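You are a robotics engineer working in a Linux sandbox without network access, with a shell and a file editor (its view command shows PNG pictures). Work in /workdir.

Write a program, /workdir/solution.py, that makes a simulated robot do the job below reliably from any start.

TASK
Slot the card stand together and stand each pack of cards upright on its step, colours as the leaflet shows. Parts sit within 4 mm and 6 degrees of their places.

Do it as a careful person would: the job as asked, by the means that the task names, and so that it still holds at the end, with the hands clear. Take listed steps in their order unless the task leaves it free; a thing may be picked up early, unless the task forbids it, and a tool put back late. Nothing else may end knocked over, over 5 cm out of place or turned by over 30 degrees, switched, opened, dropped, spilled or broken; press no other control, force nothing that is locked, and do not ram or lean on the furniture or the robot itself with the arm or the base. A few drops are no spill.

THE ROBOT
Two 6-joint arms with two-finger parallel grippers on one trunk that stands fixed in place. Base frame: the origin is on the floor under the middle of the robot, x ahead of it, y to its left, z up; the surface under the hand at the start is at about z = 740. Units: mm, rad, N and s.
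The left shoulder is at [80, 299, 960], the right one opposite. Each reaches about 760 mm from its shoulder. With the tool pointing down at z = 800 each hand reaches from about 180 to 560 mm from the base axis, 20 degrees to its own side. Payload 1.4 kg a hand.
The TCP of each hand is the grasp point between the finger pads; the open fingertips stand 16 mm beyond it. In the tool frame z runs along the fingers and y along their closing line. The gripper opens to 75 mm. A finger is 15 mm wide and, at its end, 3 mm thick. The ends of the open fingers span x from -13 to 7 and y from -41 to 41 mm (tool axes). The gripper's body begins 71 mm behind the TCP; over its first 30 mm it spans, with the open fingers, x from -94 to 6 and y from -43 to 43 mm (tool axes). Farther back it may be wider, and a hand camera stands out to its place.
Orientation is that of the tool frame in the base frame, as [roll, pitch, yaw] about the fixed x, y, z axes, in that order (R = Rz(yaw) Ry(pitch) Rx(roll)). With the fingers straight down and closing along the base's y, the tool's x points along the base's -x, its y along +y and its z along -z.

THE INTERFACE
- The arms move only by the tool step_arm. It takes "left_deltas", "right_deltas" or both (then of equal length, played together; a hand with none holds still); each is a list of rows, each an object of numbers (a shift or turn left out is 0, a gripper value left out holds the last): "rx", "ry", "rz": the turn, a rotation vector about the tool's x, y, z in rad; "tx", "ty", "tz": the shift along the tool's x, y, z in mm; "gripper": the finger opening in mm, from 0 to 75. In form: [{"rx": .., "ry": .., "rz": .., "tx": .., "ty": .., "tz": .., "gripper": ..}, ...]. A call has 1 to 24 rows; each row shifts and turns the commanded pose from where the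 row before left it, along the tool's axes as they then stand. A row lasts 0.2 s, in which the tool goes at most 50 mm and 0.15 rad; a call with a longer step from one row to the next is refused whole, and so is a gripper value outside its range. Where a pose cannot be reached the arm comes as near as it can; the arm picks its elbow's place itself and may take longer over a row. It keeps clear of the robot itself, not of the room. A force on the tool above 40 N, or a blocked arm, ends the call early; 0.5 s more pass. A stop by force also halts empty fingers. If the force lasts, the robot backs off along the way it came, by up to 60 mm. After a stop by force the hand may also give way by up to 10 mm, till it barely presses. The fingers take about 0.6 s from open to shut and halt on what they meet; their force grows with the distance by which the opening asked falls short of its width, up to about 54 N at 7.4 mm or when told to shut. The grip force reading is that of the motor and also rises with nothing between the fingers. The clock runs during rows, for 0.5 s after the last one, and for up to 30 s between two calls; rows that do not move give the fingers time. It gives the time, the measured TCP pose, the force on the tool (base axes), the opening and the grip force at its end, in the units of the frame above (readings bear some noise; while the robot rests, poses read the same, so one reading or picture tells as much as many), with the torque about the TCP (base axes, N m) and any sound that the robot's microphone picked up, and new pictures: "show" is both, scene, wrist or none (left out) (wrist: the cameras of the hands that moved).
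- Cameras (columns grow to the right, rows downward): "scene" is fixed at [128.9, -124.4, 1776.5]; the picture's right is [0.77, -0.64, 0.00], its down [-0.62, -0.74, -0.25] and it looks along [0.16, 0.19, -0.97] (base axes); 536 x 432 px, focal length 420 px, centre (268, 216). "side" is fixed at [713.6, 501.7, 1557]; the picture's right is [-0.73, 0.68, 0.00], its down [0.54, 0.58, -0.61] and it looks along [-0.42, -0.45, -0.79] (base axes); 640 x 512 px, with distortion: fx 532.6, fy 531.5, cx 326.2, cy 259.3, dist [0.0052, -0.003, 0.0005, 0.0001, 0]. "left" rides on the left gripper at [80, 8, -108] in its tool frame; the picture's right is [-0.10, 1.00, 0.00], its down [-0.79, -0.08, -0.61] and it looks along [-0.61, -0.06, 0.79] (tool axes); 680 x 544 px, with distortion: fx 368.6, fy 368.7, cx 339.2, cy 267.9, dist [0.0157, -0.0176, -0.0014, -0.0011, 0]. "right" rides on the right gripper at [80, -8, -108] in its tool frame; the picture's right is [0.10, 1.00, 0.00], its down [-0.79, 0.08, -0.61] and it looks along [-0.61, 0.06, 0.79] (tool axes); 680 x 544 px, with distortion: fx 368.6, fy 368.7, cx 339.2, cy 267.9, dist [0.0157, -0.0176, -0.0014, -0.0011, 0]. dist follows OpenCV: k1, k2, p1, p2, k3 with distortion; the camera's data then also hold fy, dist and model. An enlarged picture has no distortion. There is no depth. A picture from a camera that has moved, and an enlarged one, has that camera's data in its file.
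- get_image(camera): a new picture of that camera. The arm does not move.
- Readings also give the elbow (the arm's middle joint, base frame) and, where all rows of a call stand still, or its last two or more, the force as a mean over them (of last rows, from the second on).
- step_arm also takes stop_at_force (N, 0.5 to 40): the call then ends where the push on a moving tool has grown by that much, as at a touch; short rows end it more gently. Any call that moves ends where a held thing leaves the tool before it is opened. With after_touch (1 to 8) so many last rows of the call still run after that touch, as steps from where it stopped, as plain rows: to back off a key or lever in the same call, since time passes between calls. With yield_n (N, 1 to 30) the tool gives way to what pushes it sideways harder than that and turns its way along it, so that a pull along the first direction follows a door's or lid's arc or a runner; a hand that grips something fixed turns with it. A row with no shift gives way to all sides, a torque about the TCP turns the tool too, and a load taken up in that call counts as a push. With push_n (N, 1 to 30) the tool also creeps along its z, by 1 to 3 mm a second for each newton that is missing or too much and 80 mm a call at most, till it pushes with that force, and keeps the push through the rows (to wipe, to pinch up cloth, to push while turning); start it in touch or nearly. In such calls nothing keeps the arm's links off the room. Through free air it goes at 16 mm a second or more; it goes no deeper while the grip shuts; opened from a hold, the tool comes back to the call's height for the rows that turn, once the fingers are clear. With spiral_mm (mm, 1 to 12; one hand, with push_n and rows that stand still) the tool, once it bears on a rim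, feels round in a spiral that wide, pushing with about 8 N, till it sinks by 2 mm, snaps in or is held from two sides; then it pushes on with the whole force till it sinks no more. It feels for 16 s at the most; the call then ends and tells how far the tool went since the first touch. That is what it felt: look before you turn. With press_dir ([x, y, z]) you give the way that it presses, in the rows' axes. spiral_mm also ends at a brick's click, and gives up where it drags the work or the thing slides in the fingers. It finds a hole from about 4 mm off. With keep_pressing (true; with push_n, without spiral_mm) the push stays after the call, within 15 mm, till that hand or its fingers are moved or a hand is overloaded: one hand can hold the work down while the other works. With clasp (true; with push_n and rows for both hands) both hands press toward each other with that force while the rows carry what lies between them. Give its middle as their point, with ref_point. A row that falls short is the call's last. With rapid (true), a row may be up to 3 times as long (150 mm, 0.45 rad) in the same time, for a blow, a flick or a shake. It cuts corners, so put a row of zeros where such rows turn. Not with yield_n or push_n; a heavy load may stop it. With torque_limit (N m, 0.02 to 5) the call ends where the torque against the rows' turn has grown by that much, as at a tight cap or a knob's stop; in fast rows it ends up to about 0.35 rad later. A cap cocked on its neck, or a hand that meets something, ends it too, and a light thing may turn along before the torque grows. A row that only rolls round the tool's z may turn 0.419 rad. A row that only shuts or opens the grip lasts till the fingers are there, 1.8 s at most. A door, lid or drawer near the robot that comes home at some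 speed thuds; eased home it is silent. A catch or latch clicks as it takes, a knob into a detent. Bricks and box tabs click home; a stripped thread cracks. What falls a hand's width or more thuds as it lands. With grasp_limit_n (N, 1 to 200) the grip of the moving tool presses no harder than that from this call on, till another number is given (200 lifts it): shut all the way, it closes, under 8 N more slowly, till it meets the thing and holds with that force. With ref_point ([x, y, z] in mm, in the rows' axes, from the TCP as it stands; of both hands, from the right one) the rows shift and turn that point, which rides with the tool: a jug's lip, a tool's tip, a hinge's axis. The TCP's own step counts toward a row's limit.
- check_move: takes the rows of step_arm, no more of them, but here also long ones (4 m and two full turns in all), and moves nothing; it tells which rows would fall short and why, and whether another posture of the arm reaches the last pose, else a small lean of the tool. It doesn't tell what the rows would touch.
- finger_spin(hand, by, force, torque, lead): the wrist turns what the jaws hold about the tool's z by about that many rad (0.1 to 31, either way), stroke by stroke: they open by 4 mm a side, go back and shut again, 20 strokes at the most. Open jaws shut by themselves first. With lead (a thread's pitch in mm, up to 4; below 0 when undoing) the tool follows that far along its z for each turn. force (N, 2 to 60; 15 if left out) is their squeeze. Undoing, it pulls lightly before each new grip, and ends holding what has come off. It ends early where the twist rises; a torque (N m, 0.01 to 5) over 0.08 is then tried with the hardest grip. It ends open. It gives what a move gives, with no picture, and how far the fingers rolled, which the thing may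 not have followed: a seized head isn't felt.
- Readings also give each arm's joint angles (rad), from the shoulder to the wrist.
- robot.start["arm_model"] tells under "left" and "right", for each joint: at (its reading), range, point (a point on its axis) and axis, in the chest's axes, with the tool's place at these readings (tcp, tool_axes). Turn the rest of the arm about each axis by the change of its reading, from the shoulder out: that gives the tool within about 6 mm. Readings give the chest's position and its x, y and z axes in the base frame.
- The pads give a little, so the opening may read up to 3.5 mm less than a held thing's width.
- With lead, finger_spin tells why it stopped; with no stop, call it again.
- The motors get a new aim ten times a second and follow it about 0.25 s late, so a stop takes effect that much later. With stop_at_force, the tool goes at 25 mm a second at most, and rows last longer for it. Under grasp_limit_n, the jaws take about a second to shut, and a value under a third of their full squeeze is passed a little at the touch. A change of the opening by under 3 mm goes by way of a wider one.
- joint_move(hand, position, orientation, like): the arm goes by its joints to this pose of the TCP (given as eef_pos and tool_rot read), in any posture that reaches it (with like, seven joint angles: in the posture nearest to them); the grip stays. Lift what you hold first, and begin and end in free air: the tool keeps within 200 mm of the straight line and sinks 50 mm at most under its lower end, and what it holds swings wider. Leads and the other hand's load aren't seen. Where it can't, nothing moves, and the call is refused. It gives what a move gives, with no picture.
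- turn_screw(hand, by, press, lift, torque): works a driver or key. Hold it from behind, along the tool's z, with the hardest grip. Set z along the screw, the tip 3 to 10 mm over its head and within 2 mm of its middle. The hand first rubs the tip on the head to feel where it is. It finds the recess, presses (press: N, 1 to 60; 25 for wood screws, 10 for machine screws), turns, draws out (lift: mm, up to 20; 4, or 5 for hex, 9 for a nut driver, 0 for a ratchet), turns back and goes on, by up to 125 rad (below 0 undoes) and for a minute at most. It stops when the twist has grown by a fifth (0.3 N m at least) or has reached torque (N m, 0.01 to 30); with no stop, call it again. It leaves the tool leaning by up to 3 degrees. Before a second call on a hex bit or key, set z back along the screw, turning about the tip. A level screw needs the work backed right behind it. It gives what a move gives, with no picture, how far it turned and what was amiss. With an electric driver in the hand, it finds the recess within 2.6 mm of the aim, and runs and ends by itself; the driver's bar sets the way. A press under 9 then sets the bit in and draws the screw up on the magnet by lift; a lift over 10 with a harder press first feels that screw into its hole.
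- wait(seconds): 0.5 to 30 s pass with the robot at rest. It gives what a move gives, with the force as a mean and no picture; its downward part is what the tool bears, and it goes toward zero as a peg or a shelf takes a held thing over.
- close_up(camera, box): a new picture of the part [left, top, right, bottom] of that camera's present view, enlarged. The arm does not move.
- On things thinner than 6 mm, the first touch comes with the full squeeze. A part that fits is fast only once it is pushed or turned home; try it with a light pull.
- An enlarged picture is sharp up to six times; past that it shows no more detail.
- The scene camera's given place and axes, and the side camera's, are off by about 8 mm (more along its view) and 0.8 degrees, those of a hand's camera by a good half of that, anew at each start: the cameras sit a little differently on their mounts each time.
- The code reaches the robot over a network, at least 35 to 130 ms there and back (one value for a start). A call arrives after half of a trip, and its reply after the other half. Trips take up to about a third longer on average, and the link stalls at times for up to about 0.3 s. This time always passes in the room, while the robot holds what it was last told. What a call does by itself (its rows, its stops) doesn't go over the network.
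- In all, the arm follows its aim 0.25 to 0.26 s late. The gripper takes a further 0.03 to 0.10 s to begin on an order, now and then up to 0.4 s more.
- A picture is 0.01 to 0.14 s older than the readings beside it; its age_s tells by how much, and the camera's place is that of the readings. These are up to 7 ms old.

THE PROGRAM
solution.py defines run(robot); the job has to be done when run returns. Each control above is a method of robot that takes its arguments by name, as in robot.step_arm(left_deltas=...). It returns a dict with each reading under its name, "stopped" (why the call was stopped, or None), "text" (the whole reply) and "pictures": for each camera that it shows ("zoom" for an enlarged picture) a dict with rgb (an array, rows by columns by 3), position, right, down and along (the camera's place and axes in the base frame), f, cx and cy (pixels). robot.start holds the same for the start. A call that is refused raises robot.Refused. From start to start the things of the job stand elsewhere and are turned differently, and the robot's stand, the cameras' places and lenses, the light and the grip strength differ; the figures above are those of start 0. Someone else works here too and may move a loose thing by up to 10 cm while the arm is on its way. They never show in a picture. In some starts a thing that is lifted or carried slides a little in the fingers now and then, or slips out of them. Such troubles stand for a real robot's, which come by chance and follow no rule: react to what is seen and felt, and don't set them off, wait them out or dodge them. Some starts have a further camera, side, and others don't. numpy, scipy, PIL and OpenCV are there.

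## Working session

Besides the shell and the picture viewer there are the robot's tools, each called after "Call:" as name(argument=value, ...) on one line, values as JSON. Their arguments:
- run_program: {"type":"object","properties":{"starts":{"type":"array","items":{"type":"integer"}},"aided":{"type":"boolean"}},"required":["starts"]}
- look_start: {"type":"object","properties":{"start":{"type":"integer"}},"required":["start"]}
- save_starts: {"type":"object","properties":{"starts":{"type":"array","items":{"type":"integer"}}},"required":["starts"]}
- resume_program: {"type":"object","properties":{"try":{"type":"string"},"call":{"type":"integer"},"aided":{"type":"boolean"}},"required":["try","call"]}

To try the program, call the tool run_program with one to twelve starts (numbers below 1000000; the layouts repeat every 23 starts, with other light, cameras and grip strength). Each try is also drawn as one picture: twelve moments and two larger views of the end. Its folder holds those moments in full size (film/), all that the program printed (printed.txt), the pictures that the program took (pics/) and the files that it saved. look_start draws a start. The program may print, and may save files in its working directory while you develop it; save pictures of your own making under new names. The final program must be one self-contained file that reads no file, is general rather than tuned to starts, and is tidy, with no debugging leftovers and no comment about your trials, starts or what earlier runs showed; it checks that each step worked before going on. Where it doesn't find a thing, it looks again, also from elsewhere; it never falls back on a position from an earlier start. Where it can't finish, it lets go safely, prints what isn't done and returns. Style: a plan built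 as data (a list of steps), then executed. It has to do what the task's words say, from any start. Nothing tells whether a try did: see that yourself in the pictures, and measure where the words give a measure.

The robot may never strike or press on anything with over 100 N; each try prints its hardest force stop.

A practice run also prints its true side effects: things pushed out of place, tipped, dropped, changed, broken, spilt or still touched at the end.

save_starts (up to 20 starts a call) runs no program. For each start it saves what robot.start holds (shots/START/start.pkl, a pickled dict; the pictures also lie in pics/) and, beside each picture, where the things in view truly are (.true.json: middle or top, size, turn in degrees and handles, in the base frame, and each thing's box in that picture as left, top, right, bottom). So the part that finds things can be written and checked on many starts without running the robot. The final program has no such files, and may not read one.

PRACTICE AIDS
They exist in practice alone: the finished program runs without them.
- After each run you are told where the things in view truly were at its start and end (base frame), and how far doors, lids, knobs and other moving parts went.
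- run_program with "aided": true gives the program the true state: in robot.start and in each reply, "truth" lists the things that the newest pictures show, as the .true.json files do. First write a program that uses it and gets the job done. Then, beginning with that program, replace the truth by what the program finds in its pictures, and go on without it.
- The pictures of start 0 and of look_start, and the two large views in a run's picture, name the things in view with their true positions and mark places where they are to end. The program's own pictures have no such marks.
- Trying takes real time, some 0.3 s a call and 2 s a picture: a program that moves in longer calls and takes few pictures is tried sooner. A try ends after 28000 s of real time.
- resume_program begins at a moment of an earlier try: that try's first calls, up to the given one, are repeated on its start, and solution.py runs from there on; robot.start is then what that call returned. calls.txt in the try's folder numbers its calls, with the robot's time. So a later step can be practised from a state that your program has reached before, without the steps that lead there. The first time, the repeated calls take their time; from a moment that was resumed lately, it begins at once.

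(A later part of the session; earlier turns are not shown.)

```bash
cd /workdir && ls && wc -l src/*.py && cat src/a_geom.py src/b_kit.py
```

```text
dev
pics
runs
shots
solution.py
src
src_v1
src_v2
start0
v
  219 src/a_geom.py
   93 src/b_kit.py
  282 src/c_vision.py
   90 src/d_body.py
  291 src/e_arm.py
  170 src/f_bench.py
  110 src/g_base.py
  257 src/h_parts.py
  135 src/i_plan.py
 1647 total
from collections import namedtuple
from functools import lru_cache, partial
from itertools import product

import cv2
import numpy as np
from scipy.optimize import linear_sum_assignment
from scipy.sparse.csgraph import dijkstra
from scipy.spatial.transform import Rotation

DEG = np.pi / 180
RANDOM = np.random.default_rng(0)


# ---------------------------------------------------------------- poses

def turn(vector):
    return cv2.Rodrigues(np.asarray(vector, float))[0]


def turn_vector(matrix):
    return Rotation.from_matrix(matrix[:3, :3]).as_rotvec()


def pose(rotation=None, place=(0, 0, 0)):
    result = np.eye(4)
    result[:3, 3] = place
    if rotation is not None:
        result[:3, :3] = rotation[:3, :3]
    return result


def shift(x=0.0, y=0.0, z=0.0):
    return pose(None, (x, y, z))


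def rot_x(angle):
    return pose(turn((angle, 0, 0)))


def rot_y(angle):
    return pose(turn((0, angle, 0)))


def rot_z(angle):
    return pose(turn((0, 0, angle)))


def inverse(frame):
    return pose(frame[:3, :3].T, -frame[:3, :3].T @ frame[:3, 3])


def carry(frame, points):
    return np.asarray(points, float) @ frame[:3, :3].T + frame[:3, 3]


def spread(frames, points):
    """The points carried by each of an array of frames."""
    return points @ np.swapaxes(frames[..., :3, :3], -1, -2) + frames[..., None, :3, 3]


def yaw_of(frame):
    return np.arctan2(frame[1, 0], frame[0, 0])


def wrap(angle):
    return (angle + np.pi) % (2 * np.pi) - np.pi


def unit(vectors):
    return vectors / np.maximum(np.linalg.norm(vectors, axis=-1, keepdims=True), 1e-9)


def twist(frame):
    """Shift and turn of a pose as six numbers."""
    return np.r_[frame[:3, 3], turn_vector(frame)]


def untwist(six):
    return pose(turn(six[3:]), six[:3])


# ---------------------------------------------------------------- solids

class Prism:
    """An outline, with holes, drawn out along one axis. The outline uses the other two axes in their order."""

    def __init__(self, axis, low, high, outline, *holes):
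        self.axis, self.flat = axis, [k for k in range(3) if k != axis]
        self.loops = [np.array(loop, float) for loop in (outline, *holes)]
        self.low = self.lift(self.loops[0].min(0)[None], low)[0]
        self.high = self.lift(self.loops[0].max(0)[None], high)[0]
        self.cell = max(0.25, np.ptp(self.loops[0], axis=0).max() / 700)
        cells = [np.round((loop - self.low[self.flat]) / self.cell * 16).astype(np.int32) for loop in self.loops]
        mask = np.zeros(cells[0].max(0)[::-1] // 16 + 2, np.uint8)
        cv2.fillPoly(mask, cells, 1, shift=4)
        self.solid = cv2.erode(mask, np.ones((3, 3), np.uint8)).astype(bool)
        self.gaps = (cv2.distanceTransform(1 - mask, cv2.DIST_L2, 3) * self.cell).astype(np.float16)

    def lift(self, points, level):
        result = np.full((len(points), 3), float(level))
        result[:, self.flat] = points
        return result

    def cells(self, points):
        cell = np.round((points - self.low)[..., self.flat] / self.cell).astype(int)
        return cell[..., 1], cell[..., 0]

    def edges(self):
        """Start, end and the two face normals of every sharp edge."""
        found = []
        ends = (self.low[self.axis], self.high[self.axis])
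        for index, loop in enumerate(self.loops):
            after = np.roll(loop, -1, 0)
            sense = np.sign(np.sum(loop[:, 0] * after[:, 1] - loop[:, 1] * after[:, 0])) * (-1 if index else 1)
            side = self.lift(unit(after - loop)[:, ::-1] * (sense, -sense), 0)
            for level, way in zip(ends, (-1, 1)):
                found.append(np.stack([self.lift(loop, level), self.lift(after, level),
                                       self.lift(loop * 0, way), side], 1))
            before = np.roll(side, 1, 0)
            sharp = np.sum(side * before, 1) < 0.75
            found.append(np.stack([self.lift(loop, ends[0]), self.lift(loop, ends[1]), before, side], 1)[sharp])
        return np.concatenate(found)

    def hides(self, eye, points):
        """Which of the points' lines of sight pass through the prism."""
        ray = eye - points
        ray[np.abs(ray) < 1e-9] = 1e-9
        first, second = (self.low + 0.05 - points) / ray, (self.high - 0.05 - points) / ray
        enter = np.maximum(np.minimum(first, second).max(1), 0)
        leave = np.minimum(np.maximum(first, second).min(1), 1)
        hidden = leave > enter
        if hidden.any():
            share = enter[hidden, None] + (leave - enter)[hidden, None] * np.linspace(0, 1, 9)
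            spots = points[hidden, None] + share[..., None] * ray[hidden, None]
            hidden[hidden] = self.solid[self.cells(spots)].any(1)
        return hidden

    def distance(self, points):
        nearest = np.clip(points, self.low, self.high)
        return np.hypot(np.linalg.norm(points - nearest, axis=-1), self.gaps[self.cells(nearest)])


def rectangle(u0, u1, v0, v1):
    return [(u0, v0), (u1, v0), (u1, v1), (u0, v1)]


def box(x0, x1, y0, y1, z0, z1):
    return Prism(2, z0, z1, rectangle(x0, x1, y0, y1))


def corner(u, v, radius, quarter):
    """A rounded corner about (u, v); quarter 0 faces +u +v and the others follow anticlockwise."""
    angles = (quarter + np.linspace(0, 1, 5)) * np.pi / 2
    return list(zip(u + radius * np.cos(angles), v + radius * np.sin(angles)))


class Shape:
    """A rigid thing made of prisms. Its edges are sought in pictures; its studs stand for it in tests for room.

    An edge whose second face normal is zero is a light line printed on the first face.
    """

    def __init__(self, *prisms, edges=None):
        self.prisms = prisms
        outline = np.concatenate([prism.edges() for prism in prisms])
        self.edges = outline if edges is None else edges
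        self.low = np.min([prism.low for prism in prisms], 0)
        self.high = np.max([prism.high for prism in prisms], 0)
        studs = np.concatenate([np.linspace(a, b, int(np.linalg.norm(b - a) / 18) + 2) for a, b in outline[:, :2]])
        self.studs = studs[np.unique(np.floor(studs / 8), axis=0, return_index=True)[1]]


class Body:
    """A shape at a pose."""

    def __init__(self, name, shape, frame=None):
        self.name, self.shape = name, shape
        self.pose = np.eye(4) if frame is None else frame

    def middle(self):
        return self.pose @ shift(*(self.shape.low + self.shape.high) / 2)

    def studs(self):
        return carry(self.pose, self.shape.studs)

    def hides(self, eye, points):
        back = inverse(self.pose)
        eye, points = carry(back, eye), carry(back, points)
        return np.any([prism.hides(eye, points) for prism in self.shape.prisms], 0)


def poses(movers):
    return np.array([mover.pose for mover in movers])


def put(movers, frames):
    for mover, frame in zip(movers, frames):
        mover.pose = frame


def studs_of(bodies):
    return np.concatenate([body.studs() for body in bodies])


def room(points, bodies, most=60.0):
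    """The least distance from each set of points to the bodies, up to a limit."""
    flat = points.reshape(-1, 3)
    least = np.full(len(flat), most)
    squares = np.einsum("ij,ij->i", flat, flat)
    for body in bodies:
        middle, radius = body.middle()[:3, 3], np.linalg.norm(body.shape.high - body.shape.low) / 2 + most
        near = np.flatnonzero(squares - 2 * flat @ middle < radius ** 2 - middle @ middle)
        local = carry(inverse(body.pose), flat[near])
        keep = np.all((local > body.shape.low - most) & (local < body.shape.high + most), 1)
        near, local = near[keep], local[keep]
        for prism in body.shape.prisms if len(near) else ():
            least[near] = np.minimum(least[near], prism.distance(local))
    return least.reshape(points.shape[:-1]).min(-1)


# ---------------------------------------------------------------- the kit
# In every part's frame x runs from the stand's front to its back, y to the left and z up.

TABLE = 740.0
BASE_TOP = 18.5
STEP_RUN, STEP_RISE = 21.0, 26.0
FIRST_NOTCH = (-52.5, 15.0)
NOTCH_HALF, NOTCH_DEPTH, CHAMFER = 3.3, 14.0, 1.5
CHEEK_APART = 45.0
TABS, TAB_DEPTH = ((-56.0, -36.0), (18.0, 56.0)), 12.0


def notch(step):
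    """The middle of the floor of a cheek's notch."""
    return np.array([FIRST_NOTCH[0] + step * STEP_RUN, 0.0, FIRST_NOTCH[1] + step * STEP_RISE])


def cheek_shape():
    outline = [(-66, 0), (-66, FIRST_NOTCH[1] + NOTCH_DEPTH)]
    for x, _, z in map(notch, range(6)):
        front, back, low, high = x - NOTCH_HALF, x + NOTCH_HALF, z + NOTCH_DEPTH, min(z + NOTCH_DEPTH + STEP_RISE, 169)
        outline += [(front - CHAMFER, low), (front, low - CHAMFER), (front, z), (back, z),
                    (back, high - CHAMFER), (back + CHAMFER, high)]
    outline += [(66, 169), (66, 0)]
    for front, back in TABS[::-1]:
        outline += [(back, 0), (back, CHAMFER - TAB_DEPTH), (back - CHAMFER, -TAB_DEPTH),
                    (front + CHAMFER, -TAB_DEPTH), (front, CHAMFER - TAB_DEPTH), (front, 0)]
    return Shape(Prism(1, -3, 3, outline))


def slat_shape():
    outline = corner(70, 79, 5, 0) + corner(-70, 79, 5, 1) + corner(-70, 5, 5, 2)
    for y in (-CHEEK_APART, CHEEK_APART):
        right, left = y - NOTCH_HALF, y + NOTCH_HALF
        outline += [(right - CHAMFER, 0), (right, CHAMFER), (right, NOTCH_DEPTH), (left, NOTCH_DEPTH),
                    (left, CHAMFER), (left + CHAMFER, 0)]
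    return Shape(Prism(0, -3, 3, outline + corner(70, 5, 5, 3)))


def base_shape():
    outline = corner(72, 77, 8, 0) + corner(-72, 77, 8, 1) + corner(-72, -77, 8, 2) + corner(72, -77, 8, 3)
    slots = [rectangle(front - 0.3, back + 0.3, y - NOTCH_HALF, y + NOTCH_HALF)
             for y in (-CHEEK_APART, CHEEK_APART) for front, back in TABS]
    return Shape(Prism(2, -BASE_TOP, 0, outline, *slots))


def leaflet_shape():
    """A sheet ruled into eight panels; it stands on its lower edge, with its face toward -x."""
    sheet = box(0, 1, -209, 209, 0, 297)
    rules = [((0, y, 4), (0, y, 266)) for y in range(-200, 201, 100)] + [((0, -200, z), (0, 200, z)) for z in (135, 266)]
    for frame in (rectangle(-209, 209, 0, 297), rectangle(-195, -105, 17, 102)):
        rules += [((0, *frame[k - 1]), (0, *frame[k])) for k in range(4)]
    return Shape(sheet, edges=np.array([(*ends, (-1, 0, 0), (-1, 0, 0)) for ends in rules], float))


def pack_shape():
    """A block with a light border printed on its front."""
    block, frame = box(-6, 6, -63.3, 63.3, 0.3, 90), rectangle(-58.2, 58.2, 4.7, 85.7)
    border = [((-6.3, *frame[k - 1]), (-6.3, *frame[k]), (-1, 0, 0), (0, 0, 0)) for k in range(4)]
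    return Shape(block, edges=np.r_[block.edges(), border])


CHEEK, SLAT, BASE, LEAFLET, PACK = cheek_shape(), slat_shape(), base_shape(), leaflet_shape(), pack_shape()
WEIGHTS = {BASE: 3.0, CHEEK: 0.5, SLAT: 0.45, PACK: 0.8}
LEAFLET_LEAN = 28.5 * DEG
LEAFLET_STRIPES = [[(0, y, 37 + 11.3 * step) for y in range(-175, -124, 5)] for step in range(5)]


def filled_tray(name, shape, count, pitch, row, block_top, cheek_row):
    """A tray, its cheek and its row of parts from the front to the back, as they come."""
    floor, places = 8, (np.arange(count) - (count - 1) / 2) * pitch
    rim = Prism(2, 0, 13.5, rectangle(-130, 130, -115, 115), rectangle(-127.2, 127.2, -112.2, 112.2))
    faces = (places[:, None] + np.array([-1, 1]) * (shape.high[0] + 1)).ravel()
    blocks = [box(*span, row - 30, row + 30, floor, block_top)
              for span in np.r_[faces[0] - 8, faces, faces[-1] + 8].reshape(-1, 2)]
    bars = [box(-60, 60, cheek_row + y, cheek_row + y + 8, floor, 31) for y in (-12, 4)]
    tray = Shape(rim, *blocks, *bars, box(-128, 128, -113, 113, 0, floor - 0.1), edges=Shape(rim, *blocks, *bars).edges)
    return [Body(name + " tray", tray), Body("cheek", CHEEK, shift(0, cheek_row, floor + TAB_DEPTH)),
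            *[Body(name, shape, shift(x, row, floor)) for x in places]]


def kit():
    """The loose things on the table, each as a list: first what stands on the table, then what that carries."""
    groups = {"slat tray": filled_tray("slat", SLAT, 6, 40, -30.2, 24, 88),
              "pack tray": filled_tray("pack", PACK, 5, 49, 36.2, 27.5, -80),
              "stand": [Body("base", BASE, shift(z=BASE_TOP))],
              "leaflet": [Body("leaflet", LEAFLET, rot_y(LEAFLET_LEAN))]}
    for group in groups.values():
        for body in group:
            body.pose = shift(z=TABLE) @ body.pose
    return groups
```

```bash
cd /workdir && cat src/c_vision.py src/d_body.py
```

```text
# ---------------------------------------------------------------- fitting shapes to pictures

SURE_MATCH, FAIR_MATCH = 0.72, 0.5


class View:
    """An undistorted picture with the pose of its camera. Riders are bodies in the camera's frame that block it."""
    BINS = 8

    def __init__(self, picture):
        self.rgb = np.ascontiguousarray(picture["rgb"], np.uint8)
        self.focal = np.array([picture["f"], picture.get("fy", picture["f"])], float)
        self.centre = np.array([picture["cx"], picture["cy"]], float) - 0.5
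        if picture.get("dist") is not None:
            lens = np.array([[self.focal[0], 0, self.centre[0]], [0, self.focal[1], self.centre[1]], [0, 0, 1]])
            self.rgb = cv2.undistort(self.rgb, lens, np.array(picture["dist"], float))
        axes = np.column_stack([picture["right"], picture["down"], picture["along"]])
        self.given = pose(Rotation.from_matrix(axes).as_matrix(), picture["position"])
        self.pose = self.given.copy()
        self.size = np.array(self.rgb.shape[1::-1])
        self.tone = 70 * np.log(cv2.GaussianBlur(self.rgb.astype(np.float32), (0, 0), 0.6) + 25)
        self.riders = []
        self.maps = {}

    def project(self, points):
        local = carry(inverse(self.pose), points)
        return self.centre + self.focal * local[..., :2] / np.maximum(local[..., 2:], 1.0)

    def inside(self, pixels, border=4):
        return np.all((pixels > border) & (pixels < self.size - 1 - border), -1)

    def shows(self, points, bodies):
        """The indices of those points that lie in the picture and that none of the bodies hides."""
        local = carry(inverse(self.pose), points)
        keep = np.flatnonzero(self.inside(self.project(points)) & (local[:, 2] > 20))
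        for body in self.riders:
            keep = keep[~body.hides(np.zeros(3), local[keep])]
        for body in bodies:
            keep = keep[~body.hides(self.pose[:3, 3], points[keep])]
        return keep

    def slopes(self, points):
        """How the points' pixels move as the points move."""
        local = carry(inverse(self.pose), points)
        slope = np.zeros((len(points), 2, 3))
        slope[:, 0, 0], slope[:, 1, 1] = self.focal[0], self.focal[1]
        slope[:, :, 2] = -self.focal * local[:, :2] / local[:, 2:]
        return slope / local[:, 2, None, None] @ self.pose[:3, :3].T

    def read(self, image, pixels):
        flat = pixels.reshape(len(pixels), -1, 2).astype(np.float32)
        values = cv2.remap(image, flat[..., 0], flat[..., 1], cv2.INTER_LINEAR, borderMode=cv2.BORDER_REPLICATE)
        return values.reshape(*pixels.shape[:-1], 3).astype(np.float32)

    def edge_maps(self, blur):
        """For each edge direction, how near each pixel is to a clear edge that runs that way, up to 100."""
        if 0 not in self.maps:
            smooth = cv2.GaussianBlur(self.tone, (0, 0), 0.8)
            across, down = cv2.Sobel(smooth, cv2.CV_32F, 1, 0) / 8, cv2.Sobel(smooth, cv2.CV_32F, 0, 1) / 8
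            uu, vv, uv = (across * across).sum(2), (down * down).sum(2), (across * down).sum(2)
            power, self.maps[0] = uu + vv + 1e-6, []
            for angle in np.linspace(0, 2 * np.pi, self.BINS, endpoint=False, dtype=np.float32):
                agreement = np.clip(((uu - vv) * np.cos(angle) + 2 * uv * np.sin(angle)) / power, 0, 1)
                self.maps[0].append(np.round(100 * power / (power + 10) * agreement ** 3).astype(np.uint8))
        if blur not in self.maps:
            disc = cv2.getStructuringElement(cv2.MORPH_ELLIPSE, (2 * blur - 1,) * 2)
            wide = [cv2.GaussianBlur(cv2.dilate(m, disc), (0, 0), 0.6 * blur) for m in self.maps[0]]
            self.maps[blur] = np.stack([(m - 0.6 * cv2.blur(m, (8 * blur + 9,) * 2)).astype(np.int8) for m in wide])
        return self.maps[blur]


class Samples:
    """Points on those edges of some bodies that a view shows."""

    def __init__(self, view, bodies, others=(), spacing=5.0):
        eye = view.pose[:3, 3]
        points, ways, owners, printed = [], [], [], []
        for index, body in enumerate(bodies):
            edges = body.shape.edges
            sight = unit(carry(inverse(body.pose), eye) - (edges[:, 0] + edges[:, 1]) / 2)
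            facing = np.einsum("ekj,ej->ek", edges[:, 2:], sight).max(1) > 0.02
            start, end = carry(body.pose, edges[:, 0]), carry(body.pose, edges[:, 1])
            length = np.minimum(np.linalg.norm(view.project(end) - view.project(start), axis=1), 900)
            count = np.where(facing & (length > 4), np.ceil((length / spacing) ** 0.9), 0).astype(int)
            edge = np.repeat(np.arange(len(edges)), count)
            share = (np.arange(count.sum()) - np.repeat(np.cumsum(count) - count, count) + 1) / (count[edge] + 1)
            points.append(start[edge] + (end - start)[edge] * share[:, None])
            ways.append(unit(end - start)[edge])
            owners.append(np.full(len(edge), index))
            printed.append(~edges[edge, 3].any(1))
        points = np.concatenate(points)
        keep = view.shows(points, (*bodies, *others))
        self.view, self.bodies = view, bodies
        self.owner, self.printed = np.concatenate(owners)[keep], np.concatenate(printed)[keep]
        points, ways = points[keep], np.concatenate(ways)[keep]
        self.pixel = view.project(points)
        self.along = unit(view.project(points + 0.1 * ways) - self.pixel)
        self.normal = self.along[:, ::-1] * (1, -1)
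        self.bins = np.round(np.arctan2(*self.normal.T[::-1]) / np.pi * View.BINS).astype(int) % View.BINS
        back = np.array([inverse(body.pose) for body in bodies])[self.owner]
        self.local = np.einsum("nij,nj->ni", back[:, :3, :3], points) + back[:, :3, 3]
        self.offset = self.strength = np.zeros((0, 4))

    def points(self):
        frames = np.array([body.pose for body in self.bodies])[self.owner]
        return np.einsum("nij,nj->ni", frames[:, :3, :3], self.local) + frames[:, :3, 3]

    def slopes(self, plays):
        """How the samples' pixels move with the six numbers of each play."""
        points = self.points()
        slope = self.view.slopes(points)
        blocks = []
        for play in plays:
            sign = np.array([body in play.members for body in self.bodies], float) - (self.view in play.members)
            axes = play.frame[:3, :3]
            swing = np.cross(axes.T[None], (points - play.frame[:3, 3])[:, None]).transpose(0, 2, 1)
            blocks.append(np.concatenate([slope @ axes, slope @ swing], 2) * sign[self.owner, None, None] * play.sigma)
        return np.concatenate(blocks, 2)

    def seek(self, reach):
        """Find the clearest steps in colour, or light lines, across each sample, up to reach pixels from it."""
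        def change(level):
            line = np.maximum(level[:, 2:-2] - np.maximum(level[:, :-4], level[:, 4:]), 0)
            return np.linalg.norm(np.where(self.printed[:, None, None], line, level[:, 3:-1] - level[:, 1:-3]), axis=2)

        if not len(self.pixel):
            return
        steps = np.arange(-reach - 3, reach + 4)
        grid = (self.pixel[:, None, None] + steps[None, :, None, None] * self.normal[:, None, None]
                + np.array([-1.5, 0, 1.5])[None, None, :, None] * self.along[:, None, None])
        tone = self.view.read(self.view.tone, grid).mean(2)
        contrast, step = change(tone)[:, 1:-1] / 2, change(np.exp(tone / 70))
        before, here, after = step[:, :-2], step[:, 1:-1], step[:, 2:]
        strength = np.where((here > before) & (here >= after), contrast ** 3 / (contrast ** 3 + 25), 0)
        offset = steps[3:-3] + np.clip(0.5 * (before - after) / np.minimum(before - 2 * here + after, -1e-6), -1, 1)
        best = np.argsort(-strength * (1 - 0.4 * np.abs(offset) / reach), 1)[:, :4]
        self.offset, self.strength = np.take_along_axis(offset, best, 1), np.take_along_axis(strength, best, 1)

    def misses(self, width):
        """Each sample's distance in pixels to its likeliest edge, and the trust put in that edge."""
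        gap = self.offset - np.sum((self.view.project(self.points()) - self.pixel) * self.normal, 1)[:, None]
        like = self.strength * np.exp(-0.5 * (gap / width) ** 2)
        total = like.sum(1) + 1e-12
        return (like * gap).sum(1) / total, total / (total + 0.25)


class Play:
    """Bodies or views that may move as one, by about so many mm and degrees along the axes of a frame."""

    def __init__(self, members, frame, mm, degrees):
        self.members, self.frame = list(members), untwist(twist(frame))
        self.sigma = np.r_[np.broadcast_to(mm, 3), np.broadcast_to(degrees, 3) * DEG]
        self.used = np.zeros(6)
        self.doubt = self.sigma.copy()

    def move(self, amount):
        self.used += amount
        change = self.frame @ untwist(amount * self.sigma) @ inverse(self.frame)
        for member in self.members:
            member.pose = change @ member.pose


def sweep(view, bodies, places, yaws, count=4):
    """Try the bodies, as one, at every place and yaw on the table. Gives the likeliest moves, the best first."""
    home = inverse(shift(*bodies[0].pose[:2, 3]) @ rot_z(yaw_of(bodies[0].pose)))
    middle, maps, scores = places.mean(0), view.edge_maps(3), []
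    offsets = ((places - middle) @ view.pose[:3, :3]).astype(np.float32)
    for yaw in yaws:
        samples = Samples(view, [Body(b.name, b.shape, shift(*middle) @ rot_z(yaw) @ home @ b.pose) for b in bodies])
        pick = RANDOM.permutation(len(samples.pixel))[:160]
        x, y, z = carry(inverse(view.pose), samples.points()[pick]).astype(np.float32).T[:, None] + offsets.T[..., None]
        columns, rows = [np.clip(np.float32(c + 0.5) + np.float32(f) * along / z, 0, n - 1).astype(np.int32)
                         for along, c, f, n in zip((x, y), view.centre, view.focal, view.size)]
        scores.append(maps[samples.bins[pick], rows, columns].sum(1) / max(len(pick), 40))
    scores, moves = np.array(scores), []
    for _ in range(count):
        turned, placed = np.unravel_index(scores.argmax(), scores.shape)
        moves.append(shift(*places[placed]) @ rot_z(yaws[turned]) @ home)
        scores[np.ix_(np.abs(yaws - yaws[turned]) < 0.2, np.linalg.norm(places - places[placed], axis=1) < 20)] = -1
    return moves


def search(views, bodies, play, others=(), scale=1.0):
    """Move a play, by up to some multiple of its size, to where the bodies' edges best meet those in the views."""
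    sets = []
    for view in views:
        samples = Samples(view, bodies, others, 7.0)
        pick = RANDOM.permutation(len(samples.pixel))[:450]
        if len(pick) > 10:
            sets.append((view, samples.pixel[pick], samples.bins[pick], scale * samples.slopes([play])[pick]))
    if not sets:
        return
    slopes = np.concatenate([entry[3] for entry in sets]).reshape(-1, 6)
    power, axes = np.linalg.eigh(2 * slopes.T @ slopes / len(slopes))
    pixels_per_sigma = np.sqrt(np.maximum(power, 1e-9))

    def score(amounts, blur):
        total = 0
        for view, pixel, bins, slope in sets:
            at = (pixel.ravel() + 0.5 + amounts @ slope.reshape(-1, 6).T).astype(np.int32)
            total = total + view.edge_maps(blur)[bins, np.clip(at[:, 1::2], 0, view.size[1] - 1),
                                                 np.clip(at[:, ::2], 0, view.size[0] - 1)].sum(1)
        return 2 * total / len(slopes) - 0.3 * np.sum(amounts ** 2, 1)

    def distinct(amounts, scores, apart, count):
        left, chosen = amounts[np.argsort(-scores)[:600]], []
        while len(left) and len(chosen) < count:
            chosen.append(left[0])
            left = left[np.linalg.norm((left - left[0]) @ axes * pixels_per_sigma, axis=1) > apart]
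        return np.array(chosen)

    blurs = [b for b in (8, 4) if b < pixels_per_sigma.max() / 3] + [2]
    amounts = np.r_[np.zeros((1, 6)), RANDOM.normal(size=(4000, 6)) * RANDOM.uniform(0.4, 1.3, (4000, 1))]
    best = distinct(amounts, score(amounts, blurs[0]), 1.5 * blurs[0], 16)
    for blur in blurs:
        for size in (0.8, 0.6, 0.4, 0.3):
            stride = np.minimum(size * blur / pixels_per_sigma, 0.5)
            tries = best[:, None] + RANDOM.normal(size=(len(best), 40, 6)) * stride @ axes.T
            tries[:, 0] = best
            scores = score(tries.reshape(-1, 6), blur).reshape(len(best), -1)
            best, top = tries[np.arange(len(best)), scores.argmax(1)], scores.max(1)
        best = distinct(best, top, 0.7 * blur, 8)
    play.move(scale * best[0])


def fit(views, bodies, plays, others=(), widths=(2.5, 1.2, 0.7)):
    """Draw the bodies' edges onto the edges in the views. Gives each body's samples in all and those that match."""
    count = 6 * len(plays)
    for width in widths:
        sets = [Samples(view, bodies, others) for view in views]
        for samples in sets:
            samples.seek(int(2.5 * width + 2))
        slopes = np.concatenate([np.einsum("ni,nij->nj", s.normal, s.slopes(plays)) for s in sets])
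        for narrowing in (1.0, 1.0, 0.85, 0.85, 0.7, 0.7):
            gap, trust = np.concatenate([samples.misses(width * narrowing) for samples in sets], 1)
            weighted = slopes.T * trust / (0.6 + 0.6 * width) ** 2
            firmness = weighted @ slopes + np.eye(count)
            step = np.linalg.solve(firmness, weighted @ gap - np.concatenate([play.used for play in plays]))
            for play, amount in zip(plays, step.reshape(-1, 6)):
                play.move(1.3 * amount)
    for play, doubt in zip(plays, np.sqrt(np.diag(np.linalg.inv(firmness))).reshape(-1, 6)):
        play.doubt = doubt * play.sigma
    owner = np.concatenate([samples.owner for samples in sets])
    met = np.concatenate([samples.misses(0.8)[1] > 0.5 for samples in sets])
    return {body: np.array([np.sum(owner == k), np.sum(met[owner == k])]) for k, body in enumerate(bodies)}


def match(views, bodies, loose, tight=(), others=(), judged=None):
    """Search over the loose plays, then fit all plays; widen the search while the result is poor.

    Gives the share of matching edge samples for each of the judged sets of bodies.
    """
    movers, plays = [*views, *bodies], [*loose, *tight]
    home, results = poses(movers), []
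    for scale in (1.0, 0.6, 1.6, 2.5):
        put(movers, home)
        for play in plays:
            play.used = np.zeros(6)
        for play in loose:
            sought = [body for body in bodies if body in play.members] or bodies
            for narrowing in (1.0, 0.3):
                search(views, sought, play, [*others, *(b for b in bodies if b not in sought)], scale * narrowing)
        counts = fit(views, bodies, plays, others)
        totals = [sum(counts[body] for body in group) for group in judged or [bodies]]
        shares = [matched / max(samples, 40) for samples, matched in totals]
        results.append((shares, poses(movers)))
        if min(shares) > SURE_MATCH:
            break
    shares, frames = max(results, key=lambda result: sum(result[0]))
    put(movers, frames)
    shot(views, bodies, others, np.array([min(r[0]) for r in results]), np.ravel(totals))  #D
    return shares


def colour(views, points, bodies):
    """The middling colour of those points that the views show, as its difference from grey."""
    seen = [view.read(view.tone, view.project(points[shown]))
            for view in views for shown in [view.shows(points, bodies)] if len(shown)]
    tone = np.median(np.concatenate(seen), 0) if seen else np.zeros(3)
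    return tone - tone.mean()


# ---------------------------------------------------------------- the arms' build
# Joints, from the shoulder out: pan, shoulder, elbow, wrist pitch, wrist yaw, roll. Side is 1 on the left, else -1.

LOWEST = np.array([-1.5, -1.2, 0.42, -1.536, -1.536, -2.059])
HIGHEST = np.array([1.5, 1.9, 2.75, 1.536, 1.536, 2.059])
JOINT_AXES = (2, 1, 1, 1, 0, 2)
UPPER_ARM, FOREARM, ELBOW_SET, WRIST = 264.0, 245.0, 60.0, 74.0
TOOL = np.array([44.0, 0.0, 166.3])
DOWN = pose(np.diag([-1.0, 1.0, -1.0]))
LINKS = {1: Shape(box(-33, 33, -45, 45, -30, 297)),
         2: Shape(box(-88, 33, -45, 45, -33, 70), box(-88, -32, -38, 38, 70, 275)),
         3: Shape(box(-70, 35, -35, 35, -30, 104)),
         5: Shape(box(-73, -15, -29, 29, -190, -101), box(-15, 70, -10, 10, -135, -118),
                  box(64, 106, -24, 24, -140, -96))}
FIXTURES = [Body("table", Shape(box(190, 1000, -800, 800, TABLE - 100, TABLE))),
            Body("trunk", Shape(box(-80, 190, -420, 420, 800, 895), box(-65, 10, -35, 35, 895, 1600))),
            Body("bounds", Shape(box(-300, 1000, -800, -690, 700, 1600), box(-300, 1000, 690, 800, 700, 1600)))]
UNSEEN = Body("whatever stands on the table", Shape(box(330, 1000, -600, 600, TABLE, TABLE + 190)))


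def shoulder(side):
    return np.array([60.0, 300.0 * side, 960.0])


def link_frames(side, joints):
    """The frame after each joint, the last moved on to the TCP. Takes one posture or an array of them."""
    joints = np.asarray(joints, float)
    starts = (shoulder(side), (20, 0, 0), (0, 0, UPPER_ARM), (-ELBOW_SET, 0, FOREARM), (0, 0, WRIST), (0, 0, 0))
    frames = [np.eye(4)]
    for index, (axis, start) in enumerate(zip(JOINT_AXES, starts)):
        step = np.broadcast_to(shift(*start), joints.shape[:-1] + (4, 4)).copy()
        a, b, angle = (axis + 1) % 3, (axis + 2) % 3, joints[..., index]
        step[..., a, a] = step[..., b, b] = np.cos(angle)
        step[..., b, a], step[..., a, b] = np.sin(angle), -np.sin(angle)
        frames.append(frames[-1] @ step)
    return frames[1:-1] + [frames[-1] @ shift(*TOOL)]


def forward(side, joints):
    return link_frames(side, joints)[-1]


def backward(side, tool):
    """The joints that put the TCP at a pose, or at each of an array of poses. Out of reach, the elbow is straight."""
    axes = tool[..., :3, :3]
    wrist = tool[..., :3, 3] - axes @ TOOL - shoulder(side)
    pan = np.arctan2(wrist[..., 1], wrist[..., 0])
    cos, sin = np.cos(pan)[..., None], np.sin(pan)[..., None]
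    outward, across = cos * axes[..., 0, :] + sin * axes[..., 1, :], cos * axes[..., 1, :] - sin * axes[..., 0, :]
    pitch = np.arctan2(outward[..., 2], axes[..., 2, 2]) % (2 * np.pi)
    out = np.hypot(wrist[..., 0], wrist[..., 1]) - 20 - WRIST * np.sin(pitch)
    up = wrist[..., 2] - WRIST * np.cos(pitch)
    forearm = np.hypot(ELBOW_SET, FOREARM)
    bend = np.arccos(np.clip((out ** 2 + up ** 2 - UPPER_ARM ** 2 - forearm ** 2) / (2 * UPPER_ARM * forearm), -1, 1))
    lean = np.arctan2(out, up) - np.arctan2(forearm * np.sin(bend), UPPER_ARM + forearm * np.cos(bend))
    elbow = bend + np.arctan2(ELBOW_SET, FOREARM)
    return np.stack([pan, lean, elbow, pitch - lean - elbow, -np.arcsin(np.clip(across[..., 2], -1, 1)),
                     np.arctan2(across[..., 0], across[..., 1])], -1)


def jacobian(side, joints):
    """How the TCP shifts and turns, along its own axes, with each joint."""
    frames = link_frames(side, joints)
    local = inverse(frames[-1]) @ np.array(frames[:-1] + [frames[-1] @ shift(*-TOOL)])
    axes = local[np.arange(6), :3, JOINT_AXES]
    return np.c_[np.cross(local[:, :3, 3], axes), axes].T


def leeway(joints):
    """How far the joint that is nearest to its limit is from it."""
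    return np.minimum(joints - LOWEST, HIGHEST - joints).min(-1)


@lru_cache(maxsize=20)
def hand_shape(opening, fingers=True):
    """The gripper in the tool's frame; its edges are those of the fingers that its own camera sees."""
    prisms, edges = [box(-94, 6, -43, 43, -101, -68)], []
    for side in (-1, 1):
        slices = [(3.5, [(6.5, 16), (-6, 16), (-10, 8.5), (-21, -4), (6.5, -4)]),
                  (8, [(6.5, -4), (-21, -4), (-38, -23), (6.5, -23)]),
                  (15, [(6.5, -23), (-38, -23), (-55, -42), (6.5, -42)]),
                  (22, [(6.5, -42), (-55, -42), (-92, -62), (-92, -75), (6.5, -75)])]
        for thickness, outline in slices if fingers else ():
            prisms.append(Prism(1, *sorted(side * (opening / 2 + np.array([0, thickness]))), outline))
        for ends in (((-10, -0.4, 8.5), (-38, 1.0, -23.4)), ((6.5, 2.86, 10), (6.5, 5.34, -4)),
                     ((6.5, 7.22, -14), (6.5, 18.93, -42))):
            edges.append([(x, side * (y + opening / 2), z) for x, y, z in ends] + [(0.6, 0, -0.8)] * 2)
    return Shape(*prisms, edges=np.array(edges))
```

```bash
cd /workdir && cat src/e_arm.py
```

```text
# ---------------------------------------------------------------- cameras and arms

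class Trouble(Exception):
    """A step did not go as planned."""


class Lost(Trouble):
    """A group of things, or a part of it, is not where it was."""

    def __init__(self, group, part=None):
        super().__init__(f"the {(part or group[0]).name} is not where it should be")
        self.group = group


class Slipped(Trouble):
    """A held body has left the fingers."""

    def __init__(self, body):
        super().__init__(f"the {body.name} slipped out of the fingers")
        self.body = body


class Camera:
    """One of the robot's cameras. Its pose is the best guess of where it truly is."""

    def __init__(self, robot, name):
        self.robot, self.name = robot, name
        self.whole = View(robot.start["pictures"][name])
        self.pose = self.whole.given.copy()

    def look(self, points=None, border=12):
        """A new picture, enlarged round the points if there are any."""
        self.whole.pose, size = self.pose, self.whole.size
        share = 1.0
        if points is not None:
            pixels = np.clip(self.whole.project(points), 0, size)
            low, high = pixels.min(0) - border, pixels.max(0) + border
            share = max(((high - low) / size).max(), 0.17)
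        if share > 0.85:
            view = View(self.robot.get_image(camera=self.name)["pictures"][self.name])
        else:
            first = np.clip((low + high - share * size) / 2, 0, (1 - share) * size)
            frame = [int(value) for value in (*first, *(first + share * size))]
            view = View(self.robot.close_up(camera=self.name, box=frame)["pictures"]["zoom"])
        view.pose = self.pose.copy()
        return view


class Calibration:
    """How far the tool truly lies from its reading: a Gaussian process over postures, taught by the hand's camera."""
    JOINT_OFFSETS = np.array([1.0, 1.0, 1.0, 2.2, 2.2, 2.2]) * DEG
    JOINT_GIVE = np.array([0.3, 0.5, 0.5, 0.8, 0.8, 0.5]) * DEG
    WORLD = np.array([14, 14, 3, 0.3 * DEG, 0.3 * DEG, 0.8 * DEG])
    MOUNT = np.array([1.5, 1.5, 1.5, 0.4 * DEG, 0.4 * DEG, 0.4 * DEG])
    NOISE = np.array([1.5, 1.5, 1.0, 0.25 * DEG, 0.25 * DEG, 0.25 * DEG])

    def __init__(self, side):
        self.side, self.marks = side, []

    def causes(self, joints):
        frame, moves = shift(-450, 0, -TABLE) @ forward(self.side, joints), jacobian(self.side, joints)
        back = frame[:3, :3].T
        world = np.block([[back, back @ np.cross(np.eye(3), frame[:3, 3]).T], [0 * back, back]])
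        return joints, np.c_[moves * self.JOINT_OFFSETS, world * self.WORLD, np.diag(self.MOUNT)], moves * self.JOINT_GIVE

    def links(self, joints, steady, local):
        """How the error at one posture goes together with those at the marks."""
        postures, steadies, locals_ = self.marked
        nearness = np.exp(-np.sum((postures - joints) ** 2, 1))[:, None, None]
        return steady @ np.concatenate(steadies).T + local @ np.concatenate(nearness * locals_).T

    def learn(self, joints, error, doubt):
        self.marks = [mark for mark in self.marks if np.linalg.norm(mark[0][0] - joints) > 0.1]
        self.marks.append((self.causes(joints), error, self.NOISE + 2 * doubt))
        causes, errors, noises = zip(*self.marks)
        self.marked, self.errors = list(map(np.array, zip(*causes))), np.ravel(errors)
        self.weights = np.linalg.inv(np.vstack([self.links(*cause) for cause in causes]) + np.diag(np.ravel(noises) ** 2))

    def guess(self, joints):
        """The likeliest error at a posture, along the tool's axes, and the doubt about it."""
        here = self.causes(joints)
        variance = np.sum(np.hstack(here[1:]) ** 2, 1)
        if not self.marks:
            return np.zeros(6), np.sqrt(variance)
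        links = self.links(*here)
        gain = links @ self.weights
        return gain @ self.errors, np.sqrt(variance - np.sum(gain * links, 1))


class Arm:
    """One arm. Postures are in the terms of its readings; tool poses are where the tool truly is."""
    STICTION = np.array([0.007, 0.024, -0.012, -0.013, 0.013, 0.011])
    STIFFNESS = np.array([80e3, 80e3, 80e3, 10e3, 10e3, 10e3])
    STRIDE, SWING, ROWS = 36.0, 0.13, 24

    def __init__(self, robot, name):
        self.robot, self.name, self.side = robot, name, 1 if name == "left" else -1
        self.note(robot.start)
        self.aim, self.sag = self.joints.copy(), np.zeros(6)
        self.camera = Camera(robot, name)
        self.mount = inverse(forward(self.side, self.joints)) @ self.camera.pose
        self.calibration, self.residue = Calibration(self.side), np.eye(4)
        self.shut, self.held, self.hold = False, None, None

    def note(self, reply):
        axes = Rotation.from_euler("xyz", reply[self.name + "_tool_rot"]).as_matrix()
        self.joints = backward(self.side, pose(axes, reply[self.name + "_eef_pos"]))
        self.opening = float(reply[self.name + "_grip_width"])
        self.force = np.array(reply[self.name + "_contact_force"])

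    def correction(self, joints):
        return untwist(self.calibration.guess(joints)[0]) @ self.residue

    def tool(self):
        return forward(self.side, self.joints) @ self.correction(self.joints)

    def posture(self, tool):
        joints = backward(self.side, tool)
        for _ in range(3):
            joints = backward(self.side, tool @ inverse(self.correction(joints)))
        return joints

    def saw_itself(self, view, doubt):
        """Take in where a fitted view of the hand's camera shows the tool to be."""
        error = inverse(forward(self.side, self.joints)) @ view.pose @ inverse(self.mount)
        self.calibration.learn(self.joints, twist(error), doubt)
        self.residue = inverse(untwist(self.calibration.guess(self.joints)[0])) @ error

    def look(self, points=None, border=12):
        self.camera.pose = self.tool() @ self.mount
        view = self.camera.look(points, border)
        view.riders = self.riders(round(self.opening))
        return view

    def riders(self, opening):
        """The hand, somewhat enlarged, in its own camera's frame."""
        return [Body("hand", hand_shape(opening + grow), inverse(self.mount) @ shift(z=2)) for grow in (-3, 3)]

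    def bodies(self, tool=None):
        """The links and the hand, with the tool where it is or at another pose."""
        frames = link_frames(self.side, backward(self.side, self.tool() if tool is None else tool))
        return [Body("link", shape, frames[k]) for k, shape in (*LINKS.items(), (5, hand_shape(round(self.opening))))]

    def room(self, tools, bodies, opening=None):
        """The distance from the bodies to the arm and what it holds, at each tool pose."""
        frames = link_frames(self.side, backward(self.side, np.asarray(tools)))
        hand = hand_shape(round(self.opening if opening is None else opening))
        load = [(5, carry(self.hold, self.held.shape.studs))] if self.held else []
        parts = [(k, LINKS[k].studs) for k in (2, 3, 5)] + [(5, hand.studs)] + load
        return room(np.concatenate([spread(frames[k], studs) for k, studs in parts], -2), bodies)

    def run(self, postures, opening=None):
        """Send the arm through the postures."""
        rows, aims, last = [], [], self.aim
        for aim in np.clip(np.array(postures) - self.sag, LOWEST - 0.04, HIGHEST):
            for count in range(1, 200):
                frames = forward(self.side, np.linspace(last, aim, count + 1))
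                steps = np.array([twist(inverse(a) @ b) for a, b in zip(frames, frames[1:])])
                if np.all(np.linalg.norm(steps.reshape(-1, 2, 3), axis=2) < (self.STRIDE, self.SWING)):
                    break
            rows += [dict(zip(("tx", "ty", "tz", "rx", "ry", "rz"), map(float, step))) for step in steps]
            aims += list(np.linspace(last, aim, count + 1)[1:])
            last = aim
        if opening is not None:
            rows[0]["gripper"], self.shut = float(opening), opening == 0
        for first in range(0, len(rows), self.ROWS):
            reply = self.robot.step_arm(**{self.name + "_deltas": rows[first:first + self.ROWS]})
            self.note(reply)
            stopped = reply["stopped"] or ("out of reach" if "out of reach" in reply["text"] else "")
            self.aim = self.joints if stopped else aims[:first + self.ROWS][-1]
            if self.held:
                self.held.pose = self.tool() @ self.hold
                if "left the tool" in stopped or self.opening < 1.5:
                    raise Slipped(self.unload())
            if stopped:
                raise Trouble(f"the {self.name} arm did not get there: {stopped}")

    def grip(self, opening):
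        self.run([self.aim + self.sag] * 3, opening)

    def take(self, body):
        """Reckon from now on with a body in the fingers."""
        self.held, self.hold = body, inverse(self.tool()) @ body.pose

    def give(self, newtons):
        """How far the joints give under a downward force on the middle of the held body."""
        force = self.tool()[2, :3] * -newtons
        lever = (self.hold @ inverse(self.held.pose) @ self.held.middle())[:3, 3]
        return jacobian(self.side, self.joints).T @ np.r_[force, np.cross(lever, force)] / self.STIFFNESS

    def unload(self):
        """Reckon no longer with the held body, and give it."""
        body = self.held
        if body:
            self.sag, self.held = np.zeros(6), None
        return body

    def let_go(self, opening):
        """Stop pressing, and open the fingers."""
        self.unload()
        self.run([self.joints] * 2)
        self.grip(opening)

    def shake(self, postures, sizes):
        """Go through the postures with a fine tremor, which keeps the joints from sticking."""
        beats = np.broadcast_to(sizes, len(postures)) * (-1) ** np.arange(len(postures))
        self.run([*(np.array(postures) + beats[:, None] * self.STICTION), postures[-1]])

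    def line(self, tool, stride):
        """Postures along the straight way from the present aim to a tool pose."""
        start, end = forward(self.side, self.aim + self.sag), forward(self.side, self.posture(tool))
        way = twist(inverse(start) @ end)
        count = int(max(np.linalg.norm(way[:3]), 150 * np.linalg.norm(way[3:])) / stride) + 1
        return [backward(self.side, start @ untwist(way * k / count)) for k in range(1, count + 1)]

    def glide(self, tool, stride=2.5, tremor=1.2):
        self.shake(self.line(tool, stride), tremor)

    def press(self, tool, newtons):
        """Bring the held body to a pose and bear straight down on it there, with no push to the side."""
        way = np.array(self.line(tool, 1.5) + [self.posture(tool)] * 10)
        share = np.clip((np.arange(len(way)) - len(way) + 14) / 9, 0, 1)
        self.shake(way + share[:, None] * self.give(newtons), 1.2)

    def settle(self, tool, within=1.0, tries=4):
        """Come to rest at a tool pose nearby, in free air, and learn how far the joints sag there."""
        goal = self.posture(tool)
        for _ in range(tries):
            way = self.line(tool, 4.0)
            self.shake(way + [goal] * 21, np.r_[np.full(len(way), 1.4), np.linspace(1.4, 0.2, 21)])
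            miss = twist(inverse(forward(self.side, goal)) @ forward(self.side, self.joints))
            miss = np.linalg.norm(miss[:3]) + 40 * np.linalg.norm(miss[3:])
            self.sag = self.sag + (self.joints - goal) * np.interp(miss, (1.0, 4.0), (0.35, 1.0))
            log('   settle', self.name, round(miss, 2), 'sag', self.sag * 1000)  #D
            if miss < within:
                break

    def waypoints(self, goal):
        """The present posture, the goal, and postures that a way between them might pass through."""
        strays = RANDOM.normal((0, -0.15, -0.05, 0, 0, 0), 0.25, (300, 6)) * RANDOM.uniform(0.2, 1.6, (300, 1))
        ends = forward(self.side, [self.joints, goal])
        backed = [shift(z=up) @ ends @ shift(z=-back) for up, back in product((0, 20, 40, 70), (0, 45)) if up or back]
        stops = np.r_[backward(self.side, np.concatenate(backed)),
                      self.joints + RANDOM.uniform(0, 1, (300, 1)) * (goal - self.joints) + strays]
        return np.r_[[self.joints, goal], stops[leeway(stops) > 0.08][:120]]

    def route(self, goal, bodies, opening, margin):
        """The corners of the shortest way to a posture that keeps a margin from the bodies, or None."""
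        def rooms(postures, errors):
            tools = forward(self.side, postures) @ np.array([untwist(error) for error in errors])
            return self.room(tools, bodies, opening)

        def clear(a, b):
            count = int(np.linalg.norm(stops[a] - stops[b]) / 0.06) + 3
            postures = np.linspace(stops[a], stops[b], count)
            near_ends = (free[:2] - 4 + 60 * np.linalg.norm(postures[:, None] - stops[:2], axis=2)).min(1)
            return np.all(rooms(postures, np.linspace(offs[a], offs[b], count)) >= np.minimum(near_ends, margin))

        stops, passed = self.waypoints(goal), set()
        offs = np.array([self.calibration.guess(stop)[0] for stop in stops])
        free = rooms(stops, offs)
        usable = (free > margin) | (np.arange(len(stops)) < 2)
        lengths = (np.linalg.norm(stops[:, None] - stops, axis=2) + 0.1) * np.outer(usable, usable)
        for _ in range(500):
            before, way = dijkstra(lengths, indices=1, return_predecessors=True)[1], [0]
            if before[0] < 0:
                break
            while way[-1] != 1:
                way.append(before[way[-1]])
            for leg in set(zip(way, way[1:])) - passed:
                if not clear(*leg):
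                    lengths[leg] = lengths[leg[::-1]] = 0
                    break
                passed.add(leg)
            else:
                log('   travel', self.name, 'via', len(way) - 2, 'checks', _, 'ends', free[:2], 'goal', goal, margin)  #D
                return stops[way]
        return None

    def travel(self, tool, bodies, opening=None):
        """Go to a tool pose by a way that keeps as clear of the bodies as it can."""
        self.residue = np.eye(4)
        goal = self.posture(tool)
        for margin in (32, 24, 16):
            corners = self.route(goal, bodies, max(self.opening, opening or 0), margin)
            if corners is not None:
                ease = goal + unit(corners[-2] - goal) * min(0.04, np.linalg.norm(corners[-2] - goal))
                return self.run([*corners[1:-1], ease, goal], opening)
        raise Trouble(f"there is no free way for the {self.name} arm")
```

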